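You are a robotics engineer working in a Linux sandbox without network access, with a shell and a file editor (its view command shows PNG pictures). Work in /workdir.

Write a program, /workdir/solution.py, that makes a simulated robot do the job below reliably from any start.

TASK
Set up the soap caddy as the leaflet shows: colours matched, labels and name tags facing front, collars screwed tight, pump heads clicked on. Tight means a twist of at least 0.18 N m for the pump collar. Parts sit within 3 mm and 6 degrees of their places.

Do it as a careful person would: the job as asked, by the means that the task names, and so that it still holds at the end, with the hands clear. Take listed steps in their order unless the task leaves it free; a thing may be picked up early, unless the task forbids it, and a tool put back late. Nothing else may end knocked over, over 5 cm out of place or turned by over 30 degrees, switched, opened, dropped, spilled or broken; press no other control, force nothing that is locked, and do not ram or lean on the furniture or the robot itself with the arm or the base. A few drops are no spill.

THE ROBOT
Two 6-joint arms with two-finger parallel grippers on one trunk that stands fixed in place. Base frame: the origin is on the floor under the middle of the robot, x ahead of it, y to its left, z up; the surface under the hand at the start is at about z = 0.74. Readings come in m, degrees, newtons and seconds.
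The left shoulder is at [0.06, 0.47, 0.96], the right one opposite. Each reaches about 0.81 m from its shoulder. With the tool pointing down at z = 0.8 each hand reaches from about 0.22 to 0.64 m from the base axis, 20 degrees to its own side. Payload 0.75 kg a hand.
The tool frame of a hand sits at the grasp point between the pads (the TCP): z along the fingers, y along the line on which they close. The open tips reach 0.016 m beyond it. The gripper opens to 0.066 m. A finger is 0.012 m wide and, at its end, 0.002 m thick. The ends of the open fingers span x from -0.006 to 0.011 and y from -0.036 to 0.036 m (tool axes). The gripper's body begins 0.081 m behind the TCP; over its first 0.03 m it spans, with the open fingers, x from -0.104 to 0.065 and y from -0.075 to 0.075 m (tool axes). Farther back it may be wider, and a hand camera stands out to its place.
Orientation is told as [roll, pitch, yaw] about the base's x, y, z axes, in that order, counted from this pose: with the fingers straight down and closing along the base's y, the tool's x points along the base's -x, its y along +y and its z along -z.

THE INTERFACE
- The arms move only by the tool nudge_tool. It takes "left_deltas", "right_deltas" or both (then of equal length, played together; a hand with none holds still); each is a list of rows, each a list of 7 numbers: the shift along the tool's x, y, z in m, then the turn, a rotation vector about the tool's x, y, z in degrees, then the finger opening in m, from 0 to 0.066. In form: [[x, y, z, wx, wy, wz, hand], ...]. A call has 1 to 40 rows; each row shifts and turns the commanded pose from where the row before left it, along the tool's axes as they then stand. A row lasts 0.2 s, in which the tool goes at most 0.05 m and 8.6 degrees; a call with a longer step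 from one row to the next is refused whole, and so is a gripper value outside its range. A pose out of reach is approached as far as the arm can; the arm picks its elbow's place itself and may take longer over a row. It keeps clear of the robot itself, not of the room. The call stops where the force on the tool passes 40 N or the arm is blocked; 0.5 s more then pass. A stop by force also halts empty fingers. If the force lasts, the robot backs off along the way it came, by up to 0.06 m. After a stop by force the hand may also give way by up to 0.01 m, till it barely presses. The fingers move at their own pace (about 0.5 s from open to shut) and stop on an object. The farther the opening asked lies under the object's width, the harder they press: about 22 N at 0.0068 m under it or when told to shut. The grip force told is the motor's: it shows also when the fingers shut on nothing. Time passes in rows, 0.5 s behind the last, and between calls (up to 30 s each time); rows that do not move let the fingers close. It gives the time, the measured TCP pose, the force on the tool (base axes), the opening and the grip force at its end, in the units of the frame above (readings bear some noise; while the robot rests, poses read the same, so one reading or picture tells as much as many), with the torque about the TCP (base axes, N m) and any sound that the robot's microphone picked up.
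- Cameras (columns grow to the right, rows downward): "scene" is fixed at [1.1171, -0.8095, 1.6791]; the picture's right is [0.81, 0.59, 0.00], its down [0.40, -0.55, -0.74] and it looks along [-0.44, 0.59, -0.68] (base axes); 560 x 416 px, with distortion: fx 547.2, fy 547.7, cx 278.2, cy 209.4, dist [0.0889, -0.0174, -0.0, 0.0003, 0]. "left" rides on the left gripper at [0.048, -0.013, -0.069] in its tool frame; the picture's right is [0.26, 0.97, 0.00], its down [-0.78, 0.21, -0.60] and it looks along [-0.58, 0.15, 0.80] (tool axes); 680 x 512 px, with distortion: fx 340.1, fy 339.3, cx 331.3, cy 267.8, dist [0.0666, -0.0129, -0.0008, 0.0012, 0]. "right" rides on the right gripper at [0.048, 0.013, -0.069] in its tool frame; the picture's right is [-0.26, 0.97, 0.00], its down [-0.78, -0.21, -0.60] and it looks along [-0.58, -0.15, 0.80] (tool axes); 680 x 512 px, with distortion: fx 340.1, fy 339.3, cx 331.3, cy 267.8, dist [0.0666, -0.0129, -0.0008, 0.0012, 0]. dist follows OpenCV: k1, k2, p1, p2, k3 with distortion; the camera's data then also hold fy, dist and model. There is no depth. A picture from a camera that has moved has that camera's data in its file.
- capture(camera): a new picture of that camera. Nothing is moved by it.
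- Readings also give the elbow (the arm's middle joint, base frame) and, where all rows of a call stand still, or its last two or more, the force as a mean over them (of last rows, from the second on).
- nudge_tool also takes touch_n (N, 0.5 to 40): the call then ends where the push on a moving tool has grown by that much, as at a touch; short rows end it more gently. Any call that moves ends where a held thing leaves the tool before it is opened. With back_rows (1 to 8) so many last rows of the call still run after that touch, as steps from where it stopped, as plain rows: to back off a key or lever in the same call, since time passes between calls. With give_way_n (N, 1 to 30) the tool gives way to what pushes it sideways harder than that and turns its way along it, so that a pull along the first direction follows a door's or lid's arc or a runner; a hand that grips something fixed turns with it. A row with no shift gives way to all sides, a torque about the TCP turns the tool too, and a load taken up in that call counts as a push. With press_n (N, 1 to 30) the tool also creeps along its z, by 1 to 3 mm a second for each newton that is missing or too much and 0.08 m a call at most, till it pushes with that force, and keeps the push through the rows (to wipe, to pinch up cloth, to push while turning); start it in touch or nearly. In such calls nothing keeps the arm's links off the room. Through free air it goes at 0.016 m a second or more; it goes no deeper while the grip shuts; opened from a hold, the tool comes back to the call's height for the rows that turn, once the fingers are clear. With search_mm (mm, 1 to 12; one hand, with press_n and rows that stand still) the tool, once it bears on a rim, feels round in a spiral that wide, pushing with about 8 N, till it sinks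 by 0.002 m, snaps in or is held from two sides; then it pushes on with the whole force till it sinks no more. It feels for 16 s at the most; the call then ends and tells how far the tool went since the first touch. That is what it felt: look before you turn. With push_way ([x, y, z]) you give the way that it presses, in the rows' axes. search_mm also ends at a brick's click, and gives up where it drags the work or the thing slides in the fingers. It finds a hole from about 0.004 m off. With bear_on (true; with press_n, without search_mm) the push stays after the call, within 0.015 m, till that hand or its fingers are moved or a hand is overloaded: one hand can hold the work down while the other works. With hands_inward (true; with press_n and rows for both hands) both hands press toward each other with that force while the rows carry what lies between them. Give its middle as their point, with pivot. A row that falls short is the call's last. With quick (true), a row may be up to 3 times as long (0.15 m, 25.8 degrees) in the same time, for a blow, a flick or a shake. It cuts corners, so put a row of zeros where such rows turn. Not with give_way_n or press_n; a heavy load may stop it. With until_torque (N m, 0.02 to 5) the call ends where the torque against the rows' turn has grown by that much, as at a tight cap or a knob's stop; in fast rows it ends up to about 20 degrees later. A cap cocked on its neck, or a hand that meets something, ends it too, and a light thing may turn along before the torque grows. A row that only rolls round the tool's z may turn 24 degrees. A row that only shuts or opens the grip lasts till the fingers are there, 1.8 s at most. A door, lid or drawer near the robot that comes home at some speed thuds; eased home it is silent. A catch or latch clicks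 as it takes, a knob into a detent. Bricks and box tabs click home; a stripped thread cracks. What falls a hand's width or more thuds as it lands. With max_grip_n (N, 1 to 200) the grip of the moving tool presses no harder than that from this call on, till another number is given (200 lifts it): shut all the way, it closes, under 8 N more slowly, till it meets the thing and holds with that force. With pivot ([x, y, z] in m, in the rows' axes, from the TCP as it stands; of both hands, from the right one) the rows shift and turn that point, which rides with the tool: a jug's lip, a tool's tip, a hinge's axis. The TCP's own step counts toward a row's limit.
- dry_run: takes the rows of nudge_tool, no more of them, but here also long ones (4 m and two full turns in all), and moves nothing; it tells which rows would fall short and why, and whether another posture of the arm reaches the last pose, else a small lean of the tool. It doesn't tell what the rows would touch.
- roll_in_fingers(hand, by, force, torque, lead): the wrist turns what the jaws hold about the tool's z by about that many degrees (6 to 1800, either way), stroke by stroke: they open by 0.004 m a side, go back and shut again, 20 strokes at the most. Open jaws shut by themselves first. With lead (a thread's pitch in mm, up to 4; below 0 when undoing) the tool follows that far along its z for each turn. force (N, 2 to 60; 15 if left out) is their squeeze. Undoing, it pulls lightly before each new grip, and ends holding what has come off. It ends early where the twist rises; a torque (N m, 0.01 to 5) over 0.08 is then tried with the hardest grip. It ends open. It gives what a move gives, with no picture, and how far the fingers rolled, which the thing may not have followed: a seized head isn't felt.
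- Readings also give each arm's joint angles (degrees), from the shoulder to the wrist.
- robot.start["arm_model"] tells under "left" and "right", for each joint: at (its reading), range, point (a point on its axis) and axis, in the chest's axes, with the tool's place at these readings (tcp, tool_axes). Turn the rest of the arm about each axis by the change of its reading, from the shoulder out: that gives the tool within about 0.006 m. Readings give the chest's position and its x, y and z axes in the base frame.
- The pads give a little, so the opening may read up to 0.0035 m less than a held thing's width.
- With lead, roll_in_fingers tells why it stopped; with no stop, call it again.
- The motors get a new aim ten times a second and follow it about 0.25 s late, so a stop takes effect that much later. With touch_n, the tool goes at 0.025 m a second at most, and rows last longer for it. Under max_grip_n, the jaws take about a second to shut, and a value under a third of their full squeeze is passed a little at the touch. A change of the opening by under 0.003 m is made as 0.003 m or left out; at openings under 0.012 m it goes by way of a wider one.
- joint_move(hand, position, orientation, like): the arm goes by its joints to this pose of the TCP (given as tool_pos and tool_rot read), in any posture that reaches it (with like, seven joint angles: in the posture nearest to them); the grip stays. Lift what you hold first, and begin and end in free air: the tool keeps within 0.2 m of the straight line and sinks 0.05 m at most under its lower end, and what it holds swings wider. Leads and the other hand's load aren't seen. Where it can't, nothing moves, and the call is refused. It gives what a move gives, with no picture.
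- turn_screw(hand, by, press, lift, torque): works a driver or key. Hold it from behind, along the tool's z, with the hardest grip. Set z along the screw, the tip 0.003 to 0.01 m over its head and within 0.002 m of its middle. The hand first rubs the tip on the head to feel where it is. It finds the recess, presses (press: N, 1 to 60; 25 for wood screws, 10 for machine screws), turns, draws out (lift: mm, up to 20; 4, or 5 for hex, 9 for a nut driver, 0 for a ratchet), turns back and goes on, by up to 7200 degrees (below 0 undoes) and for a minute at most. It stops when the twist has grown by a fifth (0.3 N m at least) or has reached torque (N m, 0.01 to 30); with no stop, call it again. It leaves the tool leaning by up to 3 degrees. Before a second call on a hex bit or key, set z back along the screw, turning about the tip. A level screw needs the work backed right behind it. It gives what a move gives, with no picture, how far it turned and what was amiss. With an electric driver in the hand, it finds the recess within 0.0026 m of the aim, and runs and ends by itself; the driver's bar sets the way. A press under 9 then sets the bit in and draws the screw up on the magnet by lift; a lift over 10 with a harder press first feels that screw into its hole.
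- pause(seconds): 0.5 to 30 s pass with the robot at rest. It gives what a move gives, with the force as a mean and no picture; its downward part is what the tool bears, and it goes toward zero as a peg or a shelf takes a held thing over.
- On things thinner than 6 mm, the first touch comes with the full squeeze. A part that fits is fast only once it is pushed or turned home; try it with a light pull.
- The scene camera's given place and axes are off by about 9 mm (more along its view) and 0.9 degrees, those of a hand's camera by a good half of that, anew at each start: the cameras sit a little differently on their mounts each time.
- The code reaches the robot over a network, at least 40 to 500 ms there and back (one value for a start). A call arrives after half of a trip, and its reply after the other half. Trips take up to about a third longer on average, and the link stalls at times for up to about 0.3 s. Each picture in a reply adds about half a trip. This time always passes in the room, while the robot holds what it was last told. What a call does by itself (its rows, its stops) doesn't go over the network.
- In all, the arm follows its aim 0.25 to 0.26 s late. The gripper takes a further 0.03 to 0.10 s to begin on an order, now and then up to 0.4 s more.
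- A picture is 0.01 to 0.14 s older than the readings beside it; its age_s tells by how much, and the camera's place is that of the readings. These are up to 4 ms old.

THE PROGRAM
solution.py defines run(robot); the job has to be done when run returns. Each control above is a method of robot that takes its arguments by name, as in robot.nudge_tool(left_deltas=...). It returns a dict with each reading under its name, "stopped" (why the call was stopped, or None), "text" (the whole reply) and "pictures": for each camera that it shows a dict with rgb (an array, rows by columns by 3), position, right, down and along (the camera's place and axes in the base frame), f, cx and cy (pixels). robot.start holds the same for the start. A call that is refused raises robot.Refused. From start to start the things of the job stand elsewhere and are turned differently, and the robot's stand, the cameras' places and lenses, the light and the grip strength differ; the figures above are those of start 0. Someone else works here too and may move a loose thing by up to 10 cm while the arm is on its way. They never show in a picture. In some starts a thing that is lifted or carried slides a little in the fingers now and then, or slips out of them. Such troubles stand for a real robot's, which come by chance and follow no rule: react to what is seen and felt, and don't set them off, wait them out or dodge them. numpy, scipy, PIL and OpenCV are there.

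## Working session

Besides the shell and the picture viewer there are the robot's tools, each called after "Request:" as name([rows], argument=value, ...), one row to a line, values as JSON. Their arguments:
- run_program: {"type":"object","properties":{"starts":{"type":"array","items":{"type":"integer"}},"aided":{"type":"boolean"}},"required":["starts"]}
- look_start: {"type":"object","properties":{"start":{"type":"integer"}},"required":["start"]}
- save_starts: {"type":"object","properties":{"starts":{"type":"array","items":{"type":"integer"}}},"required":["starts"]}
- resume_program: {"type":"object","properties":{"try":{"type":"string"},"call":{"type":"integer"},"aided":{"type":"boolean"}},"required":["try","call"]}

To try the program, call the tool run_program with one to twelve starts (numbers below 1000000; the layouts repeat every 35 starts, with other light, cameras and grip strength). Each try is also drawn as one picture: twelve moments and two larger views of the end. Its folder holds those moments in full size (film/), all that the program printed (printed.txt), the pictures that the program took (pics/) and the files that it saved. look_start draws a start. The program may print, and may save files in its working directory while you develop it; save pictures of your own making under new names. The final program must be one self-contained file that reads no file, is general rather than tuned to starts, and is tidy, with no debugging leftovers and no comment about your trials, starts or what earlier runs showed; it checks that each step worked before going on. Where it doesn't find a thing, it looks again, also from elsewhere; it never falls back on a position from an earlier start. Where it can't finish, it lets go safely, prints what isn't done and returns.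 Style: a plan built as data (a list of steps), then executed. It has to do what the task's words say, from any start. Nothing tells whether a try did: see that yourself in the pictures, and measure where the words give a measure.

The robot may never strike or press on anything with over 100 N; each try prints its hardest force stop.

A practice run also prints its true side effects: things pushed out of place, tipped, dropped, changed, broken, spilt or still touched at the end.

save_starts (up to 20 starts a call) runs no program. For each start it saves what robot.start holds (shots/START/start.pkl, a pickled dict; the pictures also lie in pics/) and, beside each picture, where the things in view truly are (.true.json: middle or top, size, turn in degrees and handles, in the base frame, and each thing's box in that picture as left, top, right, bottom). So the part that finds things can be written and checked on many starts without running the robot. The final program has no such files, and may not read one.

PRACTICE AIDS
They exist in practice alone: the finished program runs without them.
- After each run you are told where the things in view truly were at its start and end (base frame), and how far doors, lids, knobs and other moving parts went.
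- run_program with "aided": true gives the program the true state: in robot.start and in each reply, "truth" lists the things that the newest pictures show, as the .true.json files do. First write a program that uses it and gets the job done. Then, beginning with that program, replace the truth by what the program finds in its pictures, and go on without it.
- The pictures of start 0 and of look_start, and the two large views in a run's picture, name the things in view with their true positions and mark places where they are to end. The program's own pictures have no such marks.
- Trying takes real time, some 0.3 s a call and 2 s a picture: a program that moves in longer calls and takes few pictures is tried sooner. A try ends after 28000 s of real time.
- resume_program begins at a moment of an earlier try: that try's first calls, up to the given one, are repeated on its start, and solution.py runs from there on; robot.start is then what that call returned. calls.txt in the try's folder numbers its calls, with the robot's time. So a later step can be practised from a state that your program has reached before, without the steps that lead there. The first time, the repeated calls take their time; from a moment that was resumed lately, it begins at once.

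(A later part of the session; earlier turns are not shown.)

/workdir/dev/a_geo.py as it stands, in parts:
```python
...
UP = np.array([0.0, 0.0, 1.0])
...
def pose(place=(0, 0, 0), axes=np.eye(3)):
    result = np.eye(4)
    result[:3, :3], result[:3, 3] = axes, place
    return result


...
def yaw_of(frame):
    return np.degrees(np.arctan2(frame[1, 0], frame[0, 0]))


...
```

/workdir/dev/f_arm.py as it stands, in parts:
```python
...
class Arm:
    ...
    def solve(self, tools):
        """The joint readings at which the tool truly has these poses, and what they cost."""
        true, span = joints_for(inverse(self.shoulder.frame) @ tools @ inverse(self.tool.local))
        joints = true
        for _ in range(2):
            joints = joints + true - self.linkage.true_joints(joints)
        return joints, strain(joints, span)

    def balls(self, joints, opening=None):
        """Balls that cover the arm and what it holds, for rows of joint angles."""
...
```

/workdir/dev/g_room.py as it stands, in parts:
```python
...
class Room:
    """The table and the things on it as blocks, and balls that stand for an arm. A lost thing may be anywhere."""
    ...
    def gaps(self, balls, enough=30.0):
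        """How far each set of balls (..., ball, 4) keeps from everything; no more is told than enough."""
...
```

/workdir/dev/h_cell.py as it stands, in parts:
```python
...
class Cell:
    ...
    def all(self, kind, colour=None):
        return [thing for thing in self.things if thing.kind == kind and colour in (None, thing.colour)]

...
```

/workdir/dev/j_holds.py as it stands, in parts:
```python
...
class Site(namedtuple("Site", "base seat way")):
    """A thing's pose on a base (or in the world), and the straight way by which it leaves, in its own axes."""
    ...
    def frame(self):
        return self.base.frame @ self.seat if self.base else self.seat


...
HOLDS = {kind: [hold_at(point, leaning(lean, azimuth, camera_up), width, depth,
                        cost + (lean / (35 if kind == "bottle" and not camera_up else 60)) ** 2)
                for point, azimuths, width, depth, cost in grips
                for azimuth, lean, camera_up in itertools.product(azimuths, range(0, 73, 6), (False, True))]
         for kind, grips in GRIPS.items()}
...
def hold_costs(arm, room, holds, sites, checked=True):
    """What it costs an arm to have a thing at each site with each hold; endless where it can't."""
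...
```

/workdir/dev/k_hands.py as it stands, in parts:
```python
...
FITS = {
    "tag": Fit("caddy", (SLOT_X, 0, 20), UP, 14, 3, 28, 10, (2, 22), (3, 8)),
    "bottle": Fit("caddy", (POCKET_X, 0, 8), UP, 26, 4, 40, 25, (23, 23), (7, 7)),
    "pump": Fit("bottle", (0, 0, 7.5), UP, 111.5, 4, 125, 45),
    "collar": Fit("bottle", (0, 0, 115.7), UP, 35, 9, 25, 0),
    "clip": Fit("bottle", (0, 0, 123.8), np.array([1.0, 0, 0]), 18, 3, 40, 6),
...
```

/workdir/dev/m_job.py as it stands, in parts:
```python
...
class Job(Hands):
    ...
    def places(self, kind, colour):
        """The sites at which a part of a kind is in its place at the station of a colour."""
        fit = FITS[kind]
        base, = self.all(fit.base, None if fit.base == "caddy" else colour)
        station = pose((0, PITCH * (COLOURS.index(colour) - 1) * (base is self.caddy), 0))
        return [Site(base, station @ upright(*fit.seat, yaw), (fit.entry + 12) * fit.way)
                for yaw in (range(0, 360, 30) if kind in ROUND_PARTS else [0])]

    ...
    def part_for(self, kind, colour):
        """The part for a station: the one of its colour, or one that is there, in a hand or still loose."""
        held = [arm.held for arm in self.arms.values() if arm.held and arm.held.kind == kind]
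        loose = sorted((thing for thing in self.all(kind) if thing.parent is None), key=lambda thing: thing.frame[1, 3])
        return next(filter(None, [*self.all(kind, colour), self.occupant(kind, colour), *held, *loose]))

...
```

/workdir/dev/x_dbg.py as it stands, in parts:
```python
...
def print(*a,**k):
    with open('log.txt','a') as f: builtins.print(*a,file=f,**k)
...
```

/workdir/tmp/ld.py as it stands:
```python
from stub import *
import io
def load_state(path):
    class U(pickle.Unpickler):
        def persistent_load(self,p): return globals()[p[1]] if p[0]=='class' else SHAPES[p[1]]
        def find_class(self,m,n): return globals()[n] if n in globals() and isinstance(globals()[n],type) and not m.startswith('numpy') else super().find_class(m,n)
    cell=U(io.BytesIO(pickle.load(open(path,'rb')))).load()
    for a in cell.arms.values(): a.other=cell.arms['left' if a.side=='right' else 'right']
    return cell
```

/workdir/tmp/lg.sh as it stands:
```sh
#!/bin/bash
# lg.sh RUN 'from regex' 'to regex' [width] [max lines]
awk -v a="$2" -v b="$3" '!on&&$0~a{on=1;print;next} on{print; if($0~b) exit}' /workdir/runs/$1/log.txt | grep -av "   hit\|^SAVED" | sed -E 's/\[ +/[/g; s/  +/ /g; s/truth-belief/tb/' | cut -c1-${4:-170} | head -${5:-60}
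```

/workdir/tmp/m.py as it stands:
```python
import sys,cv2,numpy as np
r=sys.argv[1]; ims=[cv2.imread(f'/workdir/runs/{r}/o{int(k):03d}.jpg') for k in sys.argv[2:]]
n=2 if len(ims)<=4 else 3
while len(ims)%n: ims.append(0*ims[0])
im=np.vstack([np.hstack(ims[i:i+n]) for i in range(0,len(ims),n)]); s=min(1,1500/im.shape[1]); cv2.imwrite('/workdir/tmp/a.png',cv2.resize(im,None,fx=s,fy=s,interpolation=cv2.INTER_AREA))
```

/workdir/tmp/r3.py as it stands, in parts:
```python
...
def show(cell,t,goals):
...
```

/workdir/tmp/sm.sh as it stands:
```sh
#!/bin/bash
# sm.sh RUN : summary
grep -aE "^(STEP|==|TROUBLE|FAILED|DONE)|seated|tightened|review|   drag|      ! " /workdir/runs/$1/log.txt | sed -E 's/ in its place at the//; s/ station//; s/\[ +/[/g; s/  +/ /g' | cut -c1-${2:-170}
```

```bash
cd /workdir; diff dev_bak3/j_holds.py dev/j_holds.py; cd tmp; cat > r4.py <<'E'
from ld import *
import sys
def blockers(cell,t,arm,site,most=30):
    room=cell.room(without=[t]); H=HOLDS[t.kind]; c0=hold_costs(arm,room,H,[site],False)[0]
    things=[x for x in cell.things if x is not t]
    for k in np.argsort(c0)[:min(most,np.isfinite(c0).sum())]:
        h=H[k]; q=arm.solve(np.array([site.frame,site.frame@pose(site.way)])@h.tool)[0]; b=arm.balls(q,h.opening)
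        out=[]
        for x in [None]+things:
            r=Room([x] if x else [])
            if x: r.blocks,r.middles,r.extents=r.blocks[5:],r.middles[5:],r.extents[5:]
            g=r.gaps(b[:,:,None],10.)
            if g.min()<1: i=np.unravel_index(g.argmin(),g.shape); out.append(f'{x}:{g.min():.1f}@{i[1]}')
        z=-(site.frame@h.tool)[:3,2]
        print(f"   lean {D(np.arccos(min(z[2],1))):.0f} az {D(np.arctan2(z[1],z[0]))%360:.0f} {'up' if h.tool[2,0]>0 else 'down'} w{h.width} c{c0[k]:.1f}",*out)
D=np.degrees
if __name__=='__main__':
  for run,k,kind,col in (('100',21,'clip','purple'),('104',21,'clip','purple'),('43',21,'clip','purple')):
    cell=load_state(f'/workdir/runs/051_start{run}/s{k}.pkl'); print('#',run)
    t=cell.part_for(kind,col); blockers(cell,t,cell.arms['right'],Site(None,t.frame,FITS[t.kind].lift*UP),14)
    print([ (str(x),x.frame[:3,3].round(0)) for x in cell.all('holder')])
E
python3 r4.py
```

```text
36c36,37
< HOLDS = {kind: [hold_at(point, leaning(lean, azimuth, camera_up), width, depth, cost + (lean / 60) ** 2)
---
> HOLDS = {kind: [hold_at(point, leaning(lean, azimuth, camera_up), width, depth,
>                         cost + (lean / (35 if kind == "bottle" and not camera_up else 60)) ** 2)
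54,55c55,58
<             gaps = room.gaps(arm.balls(joints[tuple(batch.T)][:, :2].reshape(-1, 6), opening), enough=1.0)
<             costs[tuple(batch[gaps.reshape(-1, 2).min(1) < 0].T)] = np.inf
---
>             balls = arm.balls(joints[tuple(batch.T)][:, :2].reshape(-1, 6), opening)
>             links, hand = [room.gaps(part, enough).reshape(-1, 2).min(1)
>                            for part, enough in zip(np.split(balls, [LINK_BALLS], axis=1), (12.0, 1.0))]
>             costs[tuple(batch.T)] += np.where(np.minimum(links, hand) < 0, np.inf, 0.03 * (12 - links) ** 2)
# 100
   lean 48 az 225 up w25.5 c4.2 None:-12.7@31 tray:-16.6@31 holder:0.6@31
   lean 48 az 225 down w25.5 c4.3 tray:-0.0@37 holder:-1.2@26
   lean 48 az 212 down w25.5 c4.3 tray:-0.0@37 holder:-1.2@27
   lean 48 az 200 up w25.5 c4.4 None:-12.7@31 tray:-17.0@31
   lean 54 az 200 up w25.5 c4.5 None:-29.7@31 tray:-34.0@31 holder:-0.0@74
   lean 54 az 200 down w25.5 c4.5 tray:-0.4@26 holder:0.9@27
   lean 48 az 212 up w25.5 c4.5 None:-12.7@31 tray:-16.8@31
   lean 48 az 200 down w25.5 c4.6 tray:-0.1@37
   lean 60 az 200 down w25.5 c4.7 None:-6.9@27 tray:-11.3@26 holder:0.3@26 holder:-0.4@27
   lean 54 az 225 down w25.5 c4.7 tray:-0.2@26 holder:-12.0@26
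   lean 60 az 200 up w25.5 c4.7 None:-46.6@31 tray:-41.5@31 holder:-6.0@74
   lean 54 az 225 up w25.5 c4.7 None:-29.7@31 tray:-33.6@31 holder:-0.5@74 holder:0.2@31
   lean 42 az 225 up w25.5 c4.7 tray:-0.0@38
   lean 66 az 225 down w25.5 c4.8 None:-17.8@27 tray:-22.0@26 orange clip:-1.4@76 holder:-4.2@73 holder:-17.8@26
[('holder', array([  54., -205.,    4.])), ('holder', array([  55., -376.,    4.])), ('holder', array([  55., -291.,    4.]))]
# 104
   lean 54 az 180 down w21.8 c1.6 tray:-0.3@26
   lean 54 az 180 up w21.8 c1.6 None:-29.0@31 tray:-34.0@31
   lean 60 az 180 down w21.8 c1.8 None:-6.3@26 tray:-11.3@26
   lean 60 az 180 up w21.8 c2.0 None:-46.0@31 tray:-41.4@31 holder:0.8@80
   lean 42 az 212 up w25.5 c3.9 tray:-0.2@38
   lean 42 az 200 down w25.5 c3.9 tray:-0.0@37
   lean 42 az 212 down w25.5 c3.9 tray:-0.0@37
   lean 48 az 225 up w25.5 c4.0 None:-12.6@31 tray:-16.5@31 holder:0.7@31
   lean 48 az 225 down w25.5 c4.1 tray:-0.1@37 holder:-1.1@26
   lean 54 az 225 down w25.5 c4.2 tray:-0.2@37 holder:-11.9@26
   lean 54 az 225 up w25.5 c4.2 None:-29.6@31 tray:-33.5@31 holder:-0.6@74 holder:0.4@31
   lean 48 az 212 down w25.5 c4.2 tray:-0.2@37 holder:-1.1@27
   lean 48 az 200 down w25.5 c4.3 tray:-0.2@37
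   lean 48 az 212 up w25.5 c4.3 None:-12.6@31 tray:-16.8@31
[('holder', array([  55., -205.,    4.])), ('holder', array([  55., -377.,    4.])), ('holder', array([  55., -292.,    4.]))]
# 43
   lean 54 az 180 down w21.8 c1.3 tray:-0.4@26
   lean 48 az 180 up w21.8 c1.3 None:-12.0@31 tray:-17.0@31
   lean 54 az 180 up w21.8 c1.3 None:-29.1@31 tray:-34.1@31
   lean 48 az 180 down w21.8 c1.4 tray:0.3@37
   lean 60 az 180 down w21.8 c1.5 None:-6.4@27 tray:-11.4@26
   lean 60 az 180 up w21.8 c1.6 None:-46.1@31 tray:-41.3@31 holder:0.3@80
   lean 66 az 180 down w21.8 c2.0 None:-17.4@27 tray:-22.4@26
   lean 42 az 200 down w25.5 c3.7 tray:-0.2@37
   lean 42 az 212 down w25.5 c3.7 tray:-0.2@37
   lean 48 az 225 up w25.5 c3.9 None:-12.7@31 tray:-16.8@31
   lean 48 az 225 down w25.5 c3.9 tray:-0.3@37 holder:-1.3@26
   lean 42 az 212 up w25.5 c4.0 tray:-0.4@38
   lean 42 az 225 up w25.5 c4.0 tray:-0.3@38
   lean 54 az 225 down w25.5 c4.1 tray:-0.4@26 holder:-12.0@26
[('holder', array([  55., -205.,    4.])), ('holder', array([  56., -376.,    4.])), ('holder', array([  55., -291.,    4.]))]
```

```bash
cd /workdir; tmp/lg.sh 051_start43 'STEP 21' 'FAILED' 200 50; echo; tmp/lg.sh 051_start103 '== purple clip right lean 36' 'FAILED' 200 70
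```

```text
STEP 21 slide the purple lock clip on call 771 t 1511.4 cpu 233
== purple clip right lean 48 az 180 down w21.8 cost 15.52 [0. -310. 4.] passes 0
 look 242 sighted tool [-0.01 -0.87 -0.82 0.19 0.18 -0.24] r 0.1s
 look 243 sighted tool [-0.01 0.38 0.41 0.12 0.01 0.02] r 0.1s
 look 244 grasp tool [-0.15 0.08 -0.04 0.1 0.06 -0.07] r 0.1s
 look 245 held [np.float64(0.74), np.float64(0.79), np.float64(0.74), np.float64(0.76)] [-1.84 -0.04 0.98 -0.01 4.21 0.1 ]
 look 246 held [np.float64(0.84), np.float64(0.79), np.float64(0.79), np.float64(0.77)] [-2.01 -0.14 1.4 0.11 3.94 -0.2 ]
 look 247 sighted tool [0.16 0.19 0.01 0.11 0.01 -0.04] r 0.1s
TROUBLE slide the purple lock clip on : the purple clip cannot be brought to its place 793
TROUBLE slide the purple lock clip on : the purple clip cannot be brought to its place 797
TROUBLE slide the purple lock clip on : the purple clip cannot be brought to its place 800
TROUBLE slide the purple lock clip on : the purple clip cannot be brought to its place 803
TROUBLE slide the purple lock clip on : the purple clip cannot be brought to its place 805
FAILED Could not slide the purple lock clip on: the purple clip cannot be brought to its place.

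== purple clip right lean 36 az 181 down w21.8 cost 11.88 [-51.84 -68.14 132.08] passes 0
 look 251 sighted tool [0.15 0.55 0.13 0.19 -0.03 -0.01] r 0.1s
 look 252 sighted tool [0.21 -0.11 0.27 0.07 -0.02 -0.13] r 0.1s
 look 253 grasp tool [-0.02 0.04 0.06 0.04 0.01 -0.04] r 0.1s
 look 254 held [np.float64(0.79), np.float64(0.72), np.float64(0.69), np.float64(0.78)] [-1. -0.03 0.02 0.46 -0.26 0.39]
 look 256 held2 [np.float64(0.82), np.float64(0.77), np.float64(0.73), np.float64(0.82)] [-0.97 -0.01 -0.08 0.59 0.81 0.46]
 look 257 line_up tool [0.04 0.03 -0.16 -0.01 0. -0.01] r purple clip:0.83 0.3s
 own [26.2 -0.16 -0.49 -0.38 1.26 -0.64] [-1. 0. -0.08 0.75 1.18 0.55] tb [0.09 -0.73 -0.42]
 look 258 line_up tool [0.07 0.05 -0. -0.01 -0.01 0.03] l caddy:0.80 purple clip:0.90 0.3s
 obs [25.62 -0.16 -0.33 -0.22 1.28 -0.69] [-0.64 0.01 -0.55 0.65 1.19 0.68] tb [0.65 -0.71 -0.6 ]
 mouth [14.4 0.39 2.81 -0.36 0.99 -0.85]
 midway [7.04 0.04 0.63 0.01 1.05 -0.99]
 slid [0.31 -0.77 0.53 -0.45 1.24 -1.06] t=1720.2 F=[-3.7 -4.4 2.4] M=[-0.08 0.05 -0.04] w=20.7/33.2
 look 260 held2 [np.float64(0.93), np.float64(0.89), np.float64(0.87), np.float64(0.93)] [-0.39 0.09 -0.21 -0.06 -0.22 0.1 ]
 home [-0.08 -0.77 0.28 -0.11 -0.13 -0.42] t=1720.2 F=[-3.7 -4.4 2.4] M=[-0.08 0.05 -0.04] w=20.7/33.2 tb [1.29 -1.01 -0.31]
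 look 261 sighted tool [-0.07 -0.08 0.07 0.01 0.02 -0.06] r caddy:1.00 0.3s
 seated [1.23 0.23 0. 0. 0. -0.68] tb [-0.15 -0.04 0.03] 837 
== purple clip left lean 36 az 148 down w25.5 cost 6.99 [-53.64 75.88 132.56] passes 0
 look 262 sighted tool [-0.21 0.09 -0.66 0.06 0.04 -0.04] l caddy:0.94 0.2s
 look 263 sighted tool [0.12 0.12 0.32 -0.01 -0.01 0.01] l caddy:0.91 0.2s
 look 264 grasp tool [0.06 -0.08 0.16 -0.04 -0.01 0.01] l caddy:0.91 teal bottle:0.49 0.2s
 ! 1742.3 ['heard: thud']
TROUBLE slide the purple lock clip on : the fingers did not get a proper hold of the purple clip 845
 review purple clip
 look 265 locate tool [-0.06 0.14 -0.36 0.01 0.03 0.02] r caddy:0.81 purple clip:0.09 0.6s
 look 266 locate tool [-0.18 -0.11 0.32 -0.07 -0.08 0.14] r caddy:0.79 purple clip:0.06 0.4s
 look 267 locate tool [-0.05 -0.38 0.2 -0.06 0.03 0.07] l caddy:0.81 purple clip:0.29 0.4s
 look 268 survey tool [0.13 -0.55 0.25 -0.16 -0.06 0.14] r tray:1.00 tray:1.00 leaflet:1.00 caddy:0.87 0.2s
 look 269 survey tool [-0.41 -0.74 -0.28 -0.15 0.13 -0.1 ] r tray:1.00 tray:0.93 leaflet:1.00 caddy:0.75 0.3s
 look 270 survey tool [0.1 -0.32 -0.09 -0.06 -0.01 0.07] r tray:0.93 tray:0.90 leaflet:0.95 rack:0.83 caddy:0.86 0.3s
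TROUBLE slide the purple lock clip on : the purple clip cannot be brought to its place 861
TROUBLE slide the purple lock clip on : the purple clip cannot be brought to its place 863
TROUBLE slide the purple lock clip on : the purple clip cannot be brought to its place 865
TROUBLE slide the purple lock clip on : the purple clip cannot be brought to its place 867
FAILED Could not slide the purple lock clip on: the purple clip cannot be brought to its place.
```

```bash
cd /workdir; grep -a -A14 "review orange clip" runs/051_start92/log.txt | cut -c1-200; for s in 57 58; do echo "##### $s"; tmp/sm.sh 051_start$s 190 | grep -aE "TROUBLE|FAILED|review|STEP (15|17|19|25)" | tail -12; done; grep -a -A14 "review collar" runs/051_start57/log.txt | cut -c1-200
```

```text
   review orange clip
   look 257 locate tool [-0.23  0.2  -0.02  0.08  0.08 -0.04] r orange clip:0.00 0.1s
   look 258 locate tool [ 0.16 -0.31 -0.42 -0.21 -0.09 -0.08] r caddy:0.52 orange clip:0.00 0.1s
   look 259 survey tool [-0.38  0.17 -0.43 -0.14  0.04  0.05] r tray:1.00 tray:1.00 caddy:0.83 0.2s
   look 260 survey tool [ 0.29  0.03 -0.27  0.04 -0.05 -0.06] r tray:1.00 0.1s
   look 261 survey tool [-0.02  0.22  0.1   0.17  0.15 -0.11] r tray:0.99 leaflet:0.12 caddy:0.62 0.2s
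      hit orange clip 0.59 0.85 [ 128.34 -188.2     4.01] -13
      hit orange clip 0.44 0.28 [ 139.52 -186.26    4.  ] -152
      hit orange clip 0.31 0.25 [ 137.13 -206.33    4.  ] 167
      hit orange clip 0.31 0.24 [ 125.17 -205.65    4.  ] 90
TROUBLE slide the orange lock clip on : the orange clip cannot be brought to its place 809
TROUBLE slide the orange lock clip on : the orange clip cannot be brought to its place 811
TROUBLE slide the orange lock clip on : the orange clip cannot be brought to its place 813
TROUBLE slide the orange lock clip on : the orange clip cannot be brought to its place 815
FAILED Could not slide the orange lock clip on: the orange clip cannot be brought to its place.
##### 57
STEP 15 put a collar on the teal bottle call 476 t 1007.0 cpu 244
TROUBLE put a collar on the teal bottle : the collar is not where it was 479
 review collar
TROUBLE put a collar on the teal bottle : the collar cannot be brought to its place 491
TROUBLE put a collar on the teal bottle : the collar cannot be brought to its place 493
TROUBLE put a collar on the teal bottle : the collar cannot be brought to its place 495
TROUBLE put a collar on the teal bottle : the collar cannot be brought to its place 497
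FAILED Could not put a collar on the teal bottle: the collar cannot be brought to its place.
FAILED Not done: put a collar on the teal bottle; screw the teal bottle's collar tight; put a collar on the orange bottle; screw the orange bottle's collar tight; put a collar on the purple 
##### 58
STEP 15 put a collar on the teal bottle call 346 t 697.5 cpu 175
STEP 17 put a collar on the orange bottle call 497 t 967.7 cpu 190
STEP 19 put a collar on the purple bottle call 592 t 1165.4 cpu 200
STEP 25 click a head onto the teal bottle call 771 t 1499.0 cpu 226
TROUBLE click a head onto the teal bottle : the head cannot be brought to its place 771
TROUBLE click a head onto the teal bottle : the head cannot be brought to its place 773
TROUBLE click a head onto the teal bottle : the head cannot be brought to its place 775
TROUBLE click a head onto the teal bottle : the head cannot be brought to its place 777
TROUBLE click a head onto the teal bottle : the head cannot be brought to its place 779
FAILED Could not click a head onto the teal bottle: the head cannot be brought to its place.
FAILED Not done: click a head onto the teal bottle; see that the orange lock clip sits right; click a head onto the orange bottle; see that the purple lock clip sits right; click a head onto
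   review collar
   look 180 locate tool [ 0.12  0.04  0.84 -0.14 -0.   -0.33] l caddy:0.37 collar:0.00 0.3s
   look 181 locate tool [ 1.02  1.52 -0.65  0.01 -0.17 -0.11] l rack:0.37 collar:0.00 0.2s
   look 182 survey tool [ 0.44 -0.19  0.29 -0.03 -0.08 -0.19] l tray:0.99 leaflet:0.81 rack:0.95 caddy:0.87 0.2s
   look 183 survey tool [ 2.   -0.14  0.48 -0.15 -0.42 -0.06] l tray:1.00 rack:0.92 caddy:0.72 0.2s
   look 184 survey tool [ 1.21 -0.28 -0.23  0.1  -0.38 -0.2 ] l tray:0.81 leaflet:1.00 rack:0.95 caddy:0.76 0.2s
      hit collar 0.61 0.0 [-132.13  149.87    0.  ] 0
      hit collar 0.6 0.0 [-129.13   98.87    0.  ] 0
      hit collar 0.47 0.15 [102.18 359.11   4.  ] 0
      hit collar 0.46 0.28 [173.6  172.88   3.99] 0
      hit collar 0.53 0.33 [170.93 308.24   4.  ] 0
      hit collar 0.51 0.15 [ 96.63 286.2    4.  ] 0
      hit collar 0.46 0.29 [173.05 173.19   4.  ] 0
      hit collar 0.45 0.19 [ 96.69 205.78   4.  ] 0
      hit collar 0.57 0.0 [-123.13  143.87    0.  ] 0
```

```bash
cd /workdir/tmp; grep -a -A40 "review collar" ../runs/051_start57/log.txt | grep -a "hit" | awk '$4>0.55' | cut -c1-200; python3 m.py 051_start103 262 263 264 267
```

```text
      hit collar 0.52 0.84 [-39.02 271.43   4.  ] 0
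```

View /workdir/tmp/a.png

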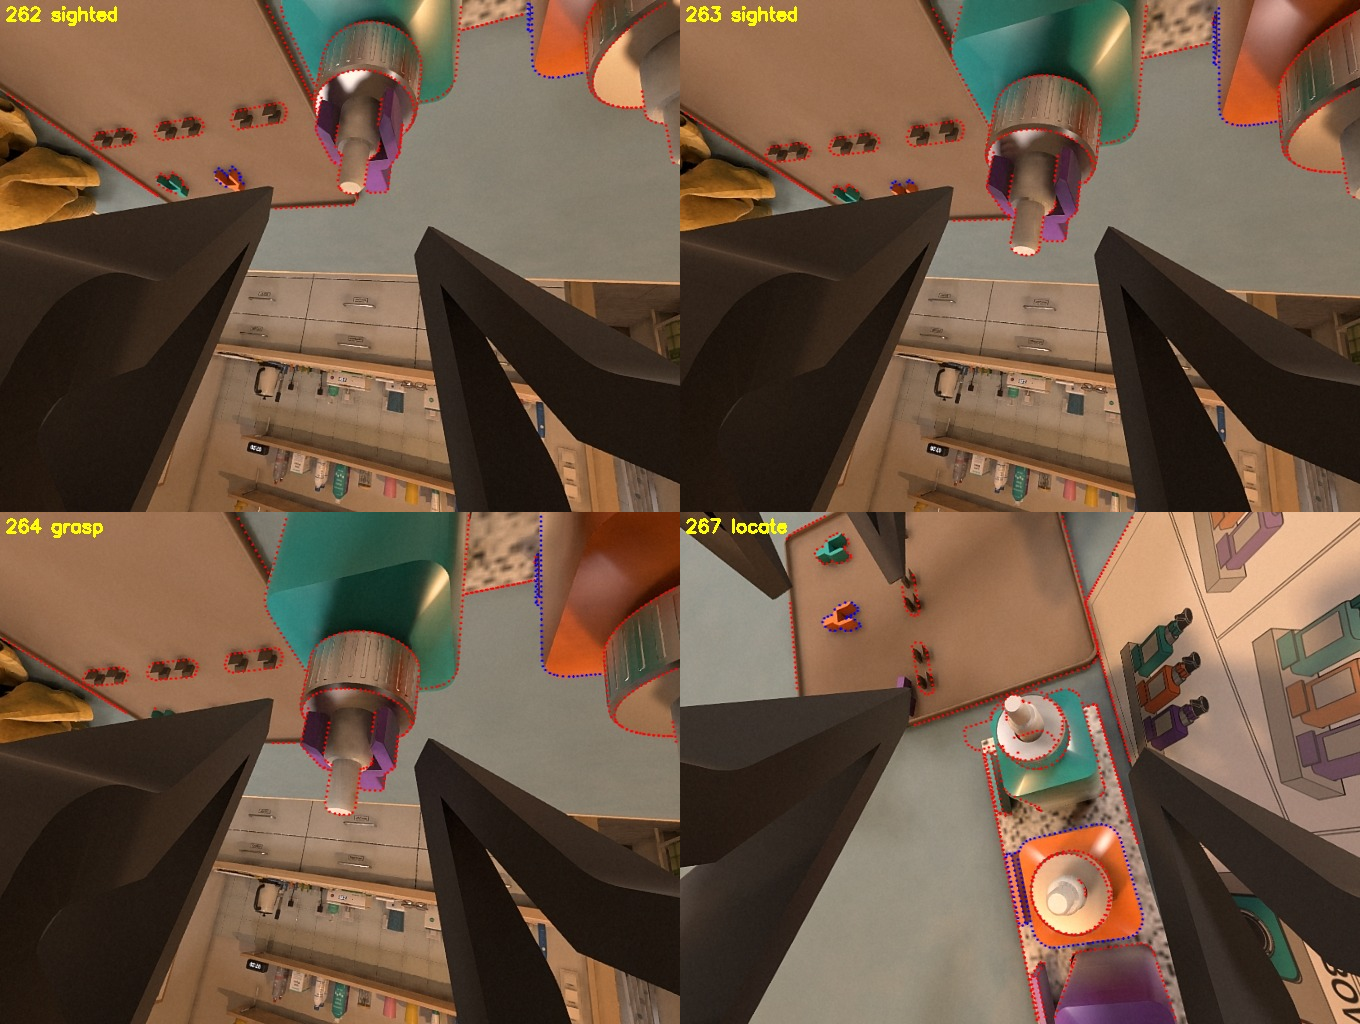

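```bash
cd /workdir/tmp; cat > r5.py <<'E'
from r4 import *
from r3 import show
cell=load_state('/workdir/runs/051_start58/s25.pkl')
t=cell.part_for('head','teal'); g=cell.places('head','teal'); show(cell,t,g)
for a in cell.arms.values(): print(a.side); blockers(cell,t,a,g[0],6)
print([(str(x),x.frame[:3,3].round(0),round(yaw_of(x.frame))) for x in cell.things if x.kind in('head','clip','bottle')])
E
python3 r5.py; cd ..; tmp/lg.sh 051_start63 'STEP 21' 'FAILED' 170 45
```

```text
head [115. 206.   4.] 15 parent None stand [-516.   72. -741.] -0.2 caddy [-38.  14.] -2.1
   src right kin 0 inf free 0 inf 
   src left kin 46 0.3 free 12 0.3 l30d:0.3
   goal right kin 230 0.0 free 161 0.0 
   goal left kin 25 0.9 free 3 0.9 
  leg inf None 0.9
right
   lean 0 az 336 down w23.6 c0.0
   lean 0 az 336 down w23.6 c0.0
   lean 0 az 336 down w23.6 c0.0
   lean 0 az 336 down w23.6 c0.0
   lean 0 az 336 down w23.6 c0.0
   lean 0 az 336 down w23.6 c0.0
left
   lean 48 az 132 up w23.6 c0.9 leaflet:-9.6@31
   lean 48 az 132 down w23.6 c0.9
   lean 54 az 147 up w23.6 c0.9 leaflet:-36.6@31
   lean 54 az 132 down w23.6 c1.0
   lean 60 az 147 up w23.6 c1.0 leaflet:-36.3@31
   lean 54 az 132 up w23.6 c1.0 leaflet:-18.2@31
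[('teal bottle', array([-51., -58.,   8.]), -3), ('orange bottle', array([-48.,  14.,   9.]), -2), ('purple bottle', array([-45.,  86.,   9.]), -2), ('teal clip', array([-51., -57., 132.]), -3), ('orange clip', array([-47.,  13., 132.]), -1), ('purple clip', array([-45.,  86., 132.]), -2), ('head', array([114., 375.,   4.]), 1), ('head', array([115., 206.,   4.]), 15), ('head', array([114., 290.,   4.]), -10)]
STEP 21 slide the purple lock clip on call 714 t 1490.5 cpu 254
== purple clip right lean 42 az 212 down w25.5 cost 10.58 [-51.42 -41.83 132.65] passes 0
 look 226 sighted tool [0.35 -0.37 0.11 0.28 0.13 -0.24] r 0.1s
 look 227 sighted tool [-0.01 0.02 -0.16 0.07 0.01 -0.04] r 0.1s
 look 228 grasp tool [0.1 0.01 -0.09 0.02 -0.07 0. ] r 0.1s
 look 229 held [np.float64(0.78), np.float64(0.76), np.float64(0.7), np.float64(0.79)] [-0.43 -0.38 0.92 -0.27 0.45 0.23]
 look 231 held2 [np.float64(0.86), np.float64(0.8), np.float64(0.73), np.float64(0.88)] [0.3 -0.15 -0.53 -0.07 0.58 0.13]
 look 232 line_up tool [-0.07 0.01 -0.15 0.11 0.12 -0.14] r pump:0.21 caddy:0.01 orange bottle:0.16 teal tag:0.28 orange tag:0.04 purple clip:0.58 collar:0.14 0.8s
 own [26.32 -1.4 -2.4 -0.2 1.22 -0.45] [0.25 -0.19 -0.56 -0.02 0.94 0.15] tb [0.82 0.25 -0.11]
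 look 233 line_up tool [0. 0.01 -0.07 0.07 -0.07 -0.02] l caddy:0.73 orange bottle:0.21 collar:0.28 purple clip:1.00 0.5s
 obs [26.23 -1.46 -2.72 -0.14 1.11 -0.61] [0.53 -0.19 -0.41 0.09 0.83 0.29] tb [0.93 0.29 0.22]
TROUBLE slide the purple lock clip on : the orange bottle is not where it was 732
 review caddy
 look 234 locate tool [0.21 0.24 0.25 0.1 -0.06 0.13] l caddy:0.74 orange bottle:0.45 0.3s
 review orange bottle
 look 235 locate tool [0.13 -0.41 -0.09 -0.03 0. 0.09] l caddy:0.70 0.3s
 look 236 locate tool [-0.26 -0.19 -0.38 0.03 -0.01 -0.08] l caddy:0.70 purple clip:0.95 0.4s
 look 237 survey tool [-0.01 0.39 -0.17 0.13 -0.05 -0.07] l tray:1.00 tray:0.72 leaflet:0.67 pump:0.43 caddy:0.63 purple clip:0.98 0.6s
 look 238 survey tool [-0.38 -0.49 0.15 -0.09 0.1 -0.03] l tray:0.99 tray:0.75 leaflet:0.68 caddy:0.63 purple clip:0.98 0.4s
 look 239 survey tool [0.25 0. -0.15 0.04 -0.06 0.05] l tray:0.97 tray:0.86 leaflet:0.80 pump:0.35 caddy:0.65 purple clip:0.90 0.5s
 look 243 survey tool [-0.18 0.49 -0.28 0.06 0.05 0.05] l tray:0.92 tray:0.71 leaflet:0.91 rack:0.72 pump:0.48 caddy:0.71 purple clip:0.95 0.3s
 look 244 survey tool [0.04 -0.02 -0.41 0. -0.05 0.05] l tray:1.00 tray:1.00 leaflet:1.00 pump:0.31 caddy:0.70 purple clip:0.88 0.5s
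 look 245 survey tool [-0.15 -0.25 0.14 -0.06 0.1 0.02] l tray:1.00 tray:1.00 leaflet:0.17 rack:0.62 pump:0.46 caddy:0.63 purple clip:0.95 0.6s
 look 249 survey tool [0.23 -0.33 0.36 -0.1 0.02 -0.04] l tray:0.94 tray:1.00 leaflet:1.00 pump:0.29 caddy:0.63 0.4s
 look 250 survey tool [0.36 0.2 0.35 0.01 -0.09 -0.01] l tray:0.90 tray:1.00 leaflet:0.98 pump:0.20 caddy:0.62 0.4s
 look 251 survey tool [-0.21 0.41 -0.34 0.09 0.1 -0.02] l tray:0.96 tray:0.97 leaflet:1.00 pump:0.20 caddy:0.63 0.4s
 look 255 survey tool [0.42 -0.27 0.22 -0.03 -0.11 0.08] l tray:1.00 tray:1.00 leaflet:1.00 rack:0.69 caddy:0.82 0.2s
 look 256 survey tool [-0.28 -0.35 0.1 0.01 0.02 -0.01] l tray:1.00 tray:0.99 leaflet:1.00 rack:0.66 pump:0.41 caddy:0.68 orange tag:0.22 0.8s
 look 257 survey tool [-0.26 -0.19 -0.12 -0.01 0.04 -0.06] l tray:0.96 leaflet:0.93 rack:0.68 caddy:0.83 0.2s
 look 261 survey tool [0.39 0.62 -0.1 0.04 0.01 0.1 ] l tray:0.97 caddy:0.55 0.1s
 look 262 survey tool [-0.21 0.04 0.33 -0.04 0.05 -0.06] l tray:0.96 caddy:0.54 0.1s
 look 263 survey tool [-0.05 0.07 -0.02 0. 0.01 -0.02] l tray:0.97 caddy:0.54 0.1s
 look 267 survey tool [-0.18 -0. 0.33 -0.06 0.05 -0. ] l tray:0.99 leaflet:1.00 0.1s
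 look 269 survey tool [-0.37 0.15 -0.3 0.05 0.11 0.01] l tray:1.00 caddy:0.72 0.1s
 look 270 survey tool [-0.13 0.34 0.26 0.02 0.06 0.07] l tray:1.00 caddy:0.66 0.1s
 look 271 survey tool [-0.22 -0.13 -0.12 0.04 0. -0.1 ] l tray:0.97 tray:1.00 pump:0.23 caddy:0.65 0.5s
 look 275 survey tool [-0.44 0.12 0.15 0.07 0.07 -0.09] l tray:0.97 tray:0.98 leaflet:0.53 rack:0.94 pump:0.36 caddy:0.73 0.5s
 look 276 survey tool [0.07 0.13 0.1 0.08 -0.12 -0.05] l tray:1.00 leaflet:0.68 rack:0.52 0.1s
 look 277 survey tool [0.1 0.22 0.2 -0.09 -0.06 0.04] l tray:0.96 leaflet:0.91 rack:0.83 caddy:0.71 0.1s
 look 281 survey tool [-0.74 -0.16 0.5 0.02 -0.03 -0.12] l tray:0.98 leaflet:1.00 0.1s
 look 283 survey tool [-0.16 -0.1 -0.85 -0.02 0.1 -0.04] l tray:0.93 leaflet:1.00 rack:0.94 0.1s
 look 284 survey tool [-0. -0.07 -0.05 -0. 0.02 -0.06] l tray:0.88 leaflet:0.82 rack:0.94 0.1s
 look 285 survey tool [0.18 0.13 -0.29 0.04 -0.03 -0.02] l tray:0.94 leaflet:1.00 rack:0.98 0.1s
 look 289 survey tool [-0.07 0.11 -0.2 -0.01 0.05 0.04] l tray:0.97 0.1s
 look 290 survey tool [-0.1 0.01 0.02 -0.02 0.03 0.02] l tray:1.00 0.1s
```

```bash
cd /workdir; tmp/sm.sh 051_start40 150 | grep -aE "TROUBLE|FAILED|review|STEP 2[5-9]" | tail -22;  tmp/lg.sh 051_start40 'STEP 27' 'FAILED' 170 24; tmp/lg.sh 051_start54 'STEP 24' 'FAILED' 170 42
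```

```text
STEP 25 click a head onto the teal bottle call 699 t 1520.5 cpu 194
STEP 26 see that the orange lock clip sits right call 729 t 1571.9 cpu 197
STEP 27 click a head onto the orange bottle call 731 t 1576.8 cpu 198
TROUBLE click a head onto the orange bottle : the head is not where it was 734
 review head
TROUBLE click a head onto the orange bottle : the orange bottle is not where it was 786
 review caddy
TROUBLE click a head onto the orange bottle : the orange bottle is not where it was 798
 review caddy
TROUBLE click a head onto the orange bottle : the orange bottle is not where it was 811
 review caddy
TROUBLE click a head onto the orange bottle : the orange bottle is not where it was 823
FAILED Could not click a head onto the orange bottle: the orange bottle is not where it was.
FAILED Not done: click a head onto the orange bottle; see that the purple lock clip sits right; click a head onto the purple bottle; see that the teal
STEP 27 click a head onto the orange bottle call 731 t 1576.8 cpu 198
== head left lean 24 az 127 down w23.6 cost 0.47 [-55.83 4.44 145.36] passes 0
 look 227 sighted tool [0.16 -0.5 -0.06 -0.2 -0.02 0.16] l head:0.01 0.1s
TROUBLE click a head onto the orange bottle : the head is not where it was 734
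 review head
 look 228 locate tool [0.03 0.83 0.56 0.1 0.04 0.05] l head:0.00 0.1s
 look 229 locate tool [0.38 0.64 -0.4 0.11 -0.03 -0.02] l head:0.00 0.1s
 look 230 survey tool [-0.24 0.4 -0.17 0.14 0.1 -0. ] l tray:0.95 rack:0.98 caddy:0.61 0.1s
 look 231 survey tool [0.05 0.26 -0.1 0.03 -0.03 0.04] l tray:1.00 caddy:0.46 0.1s
 look 232 survey tool [0.05 0.35 1.06 0.08 -0.03 0.02] l tray:1.00 tray:0.95 rack:0.57 caddy:0.62 0.1s
== head left lean 30 az 281 down w23.6 cost 3.23 [80. 104.49 0. ] passes 0
 look 236 sighted tool [0.2 0.18 -0.25 -0.05 -0.02 0. ] l 0.1s
 look 237 sighted tool [0.39 -0.21 0.43 -0.07 -0.09 -0.02] l 0.1s
 look 238 grasp tool [0.17 -0.17 0.15 -0.06 -0.05 0.01] l 0.1s
 look 239 held [np.float64(0.93), np.float64(0.88), np.float64(0.85), np.float64(0.89)] [-0.24 0.04 -0.12 0.48 0.46 1.87]
 look 240 held [np.float64(0.86), np.float64(0.82), np.float64(0.8), np.float64(0.86)] [-0.17 0.04 -0.08 -0.66 0.95 0.61]
 look 241 sighted tool [0.2 -0.19 0.43 -0.04 -0.06 -0.03] l 0.1s
== head left lean 30 az 106 down w23.6 cost 0.71 [-55.85 4.64 145.36] passes 0
 look 242 sighted tool [0.62 0.8 -0.23 0.12 -0.08 0.09] l caddy:0.53 0.1s
 look 243 sighted tool [0.19 0.3 -0.09 0.07 -0.05 -0.01] l caddy:0.71 0.1s
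 look 244 grasp tool [0.13 -0.1 0.21 0.05 -0.09 -0.07] l caddy:0.73 0.1s
 look 245 held [np.float64(0.88), np.float64(0.83), np.float64(0.77), np.float64(0.87)] [-0.16 0.22 -0.33 -0.22 -0.44 0.09]
 look 247 held2 [np.float64(0.68), np.float64(0.62), np.float64(0.2), np.float64(0.74)] [0.18 0.17 -0.37 0.54 1.61 1.11]
 look 248 line_up tool [0.27 0.13 -0.25 0.01 -0.01 0. ] l caddy:0.97 orange bottle:0.22 head:0.76 0.8s
STEP 24 see that the teal lock clip sits right call 941 t 1775.1 cpu 267
 look 284 locate tool [-0.29 0.19 0.02 0.05 0.05 -0.09] r caddy:0.70 teal bottle:0.45 0.3s
 check teal clip [1.16 -0.07 0. 0. 0. -0.16] tb [-0.64 -0.79 -0.3 ] 
STEP 25 click a head onto the teal bottle call 943 t 1778.0 cpu 267
== head left lean 36 az 151 down w23.6 cost 1.88 [-48.23 -110.23 145.39] passes 0
 look 285 sighted tool [0.06 0.43 -1.14 -0.04 0.04 0.11] l 0.1s
 look 286 sighted tool [0.16 -0.07 -0.11 -0.11 -0.03 0.1 ] l 0.1s
 look 287 grasp tool [0.29 -0.25 -0.42 -0.19 -0.06 0.17] l 0.1s
 look 288 held [np.float64(0.83), np.float64(0.79), np.float64(0.8), np.float64(0.82)] [-0.7 -0.06 -0.01 -0.36 0.19 -0.87]
 look 290 held2 [np.float64(0.72), np.float64(0.67), np.float64(0.66), np.float64(0.69)] [-0.58 -0.16 -0.14 0.08 0.7 -1.1 ]
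 look 291 line_up tool [-0.04 -0.3 -0.1 -0.03 -0.04 -0.08] l pump:0.30 orange bottle:0.41 head:0.87 0.3s
 own [-0.37 0.72 14.56 0.36 0.42 -0.11] [-0.64 -0.17 -0.06 -0.04 0.44 -1.35] tb [-0.57 -1.31 0.57]
 look 292 line_up tool [0.01 -0.17 -0.1 -0.03 0.02 0.01] r caddy:0.76 head:0.61 0.3s
 obs [-0.02 0.48 15.51 0.15 -0.45 0.24] [-1.53 -0.1 -0.59 -0.67 -0.33 -1.39] tb [-0.68 -1.15 -0.57]
 reach [0.25 -1.2 17.54 -0.52 0.25 0.28]
 down [-0.84 0.99 11.78 0.16 -0.35 -0.3 ]
 press 3 [-0.58 0.78 16.18 0.05 -0.44 -0.24] t=1814.6 F=[-4.9 6.5 -0.9] M=[-0.03 -0.08 0.01] w=23.9/33.1 
 press 6 [-1.14 2.2 12.22 0.95 0.22 -0.1 ] t=1815.4 F=[-6.9 7.7 -0.3] M=[-0.07 -0.08 0.02] w=23.9/33.2 
 look 294 held2 [np.float64(0.79), np.float64(0.74), np.float64(0.74), np.float64(0.73)] [-0.95 -0.1 0.37 -0.78 -0.47 -2.01]
 home [-1.48 1.75 11.86 0.62 0.38 0.46] t=1816.2 F=[-6.3 6.6 -1.1] M=[-0.1 -0.09 -0.01] w=23.9/32.7 tb [-0.3 -0.39 -0.65]
 look 296 held2 [np.float64(0.67), np.float64(0.74), np.float64(0.71), np.float64(0.76)] [-1.05 0.16 0.28 -0.97 -1.7 0.89]
 look 297 line_up tool [0.08 0.22 -0.44 0.01 0.03 0.04] l pump:0.36 teal clip:0.11 head:0.80 0.5s
 own [2.25 -1.78 22.09 -0.47 0.03 0.29] [-1.04 0.17 0.3 -1.06 -1.41 0.85] tb [-0.14 0.07 -0. ]
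 look 298 line_up tool [-0.1 -0.07 -0. -0.04 -0.03 0.01] r caddy:0.82 teal clip:0.23 head:0.72 0.6s
 obs [2.08 -1.6 22.35 -0.41 -0.29 0.43] [-1. 0.18 -0.02 -1.38 -1.59 0.88] tb [0.06 -0.09 -0.31]
 reach [0.23 0.29 16.77 0.08 -0.19 -0.08]
 down [-0.19 -0.72 13.04 -0.14 -0.04 -0.16]
 press 3 [-1.04 1.3 10.37 0.12 0.23 0.18] t=1832.8 F=[-0.1 0.4 -1. ] M=[-0.09 -0.1 -0.04] w=23.9/32.9 
 press 6 [-1.59 1.52 10.9 0.22 0.65 0.25] t=1833.6 F=[-5.4 5.3 1.4] M=[-0.09 -0.06 0.01] w=23.9/32.5 
 press 9 [-0.18 0.58 8.85 0.41 0.91 0.33] t=1834.5 F=[-3.6 4.6 4.4] M=[-0.07 -0.14 0.01] w=23.9/32.9 
 press 12 [-0.16 0.64 5.17 0.65 1.05 0.31] t=1835.4 F=[-2.5 3.4 8.3] M=[-0.17 -0.12 -0.03] w=23.9/33.0 
 look 300 held2 [np.float64(0.65), np.float64(0.68), np.float64(0.63), np.float64(0.7)] [-0.8 -0.16 0.28 0.23 -0.51 -0.32]
 home [-0.74 0.79 5.11 0.08 3.31 0.42] t=1836.2 F=[-2.9 3. 8.3] M=[-0.19 -0.15 0.01] w=23.9/32.8 tb [0.28 -0.45 -0.2 ]
 look 301 sighted tool [-0.38 0.81 -0.77 0.19 0.19 0.14] l teal clip:0.25 0.3s
 seated [-0.04 -0.3 0.55 -0.01 0.25 0.84] tb [-1.34 0.85 -0.4 ] 993 
 look 302 sighted tool [0.6 -1.05 -0.07 -0.08 -0.02 0.03] r caddy:0.78 0.3s
 click 4 [0. 0.61 0.91 -0.09 0.03 0.14] t=1867.0 F=[-1.5 0.4 9.1] M=[0.09 -0.08 0.02] w=0.0/23.5
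 click 8 [1.34 1.04 2.05 0.24 -0.18 0.21] t=1867.8 F=[-0.7 -0.5 13.6] M=[0.06 -0.02 0. ] w=0.0/23.5
 click 12 [1.47 1.44 2.27 0.27 -0.23 0.23] t=1868.6 F=[-1.1 0. 22.3] M=[-0.02 -0.02 -0.01] w=0.0/23.8
 click 15 [1.7 1.61 2.67 0.2 -0.29 0.18] t=1869.4 F=[-0.3 1.1 26.8] M=[0.11 -0.18 0.03] w=0.0/23.2
 click 18 [1.75 1.61 3.18 0.19 -0.37 0.19] t=1870.3 F=[2. 2.1 27.5] M=[0.08 -0.1 -0.04] w=0.0/23.5
 look 303 sighted tool [0.3 -0.25 0.21 0.02 -0.05 0.04] r caddy:0.77 0.4s
```

```bash
cd /workdir/tmp; python3 m.py 051_start63 232 233 234 235; cp a.png b.png; python3 m.py 051_start40 247 248 249 250; grep -a "look 249\|look 250\|look 251" ../runs/051_start40/log.txt | cut -c1-170
```

```text
   look 249 line_up tool [-0.43 -0.04 -0.11 -0.03 -0.01  0.12] r caddy:0.80 head:0.84 0.4s
   look 250 locate tool [-0.21  0.41 -0.45 -0.06 -0.09  0.07] r tray:0.30 caddy:0.72 0.8s
```

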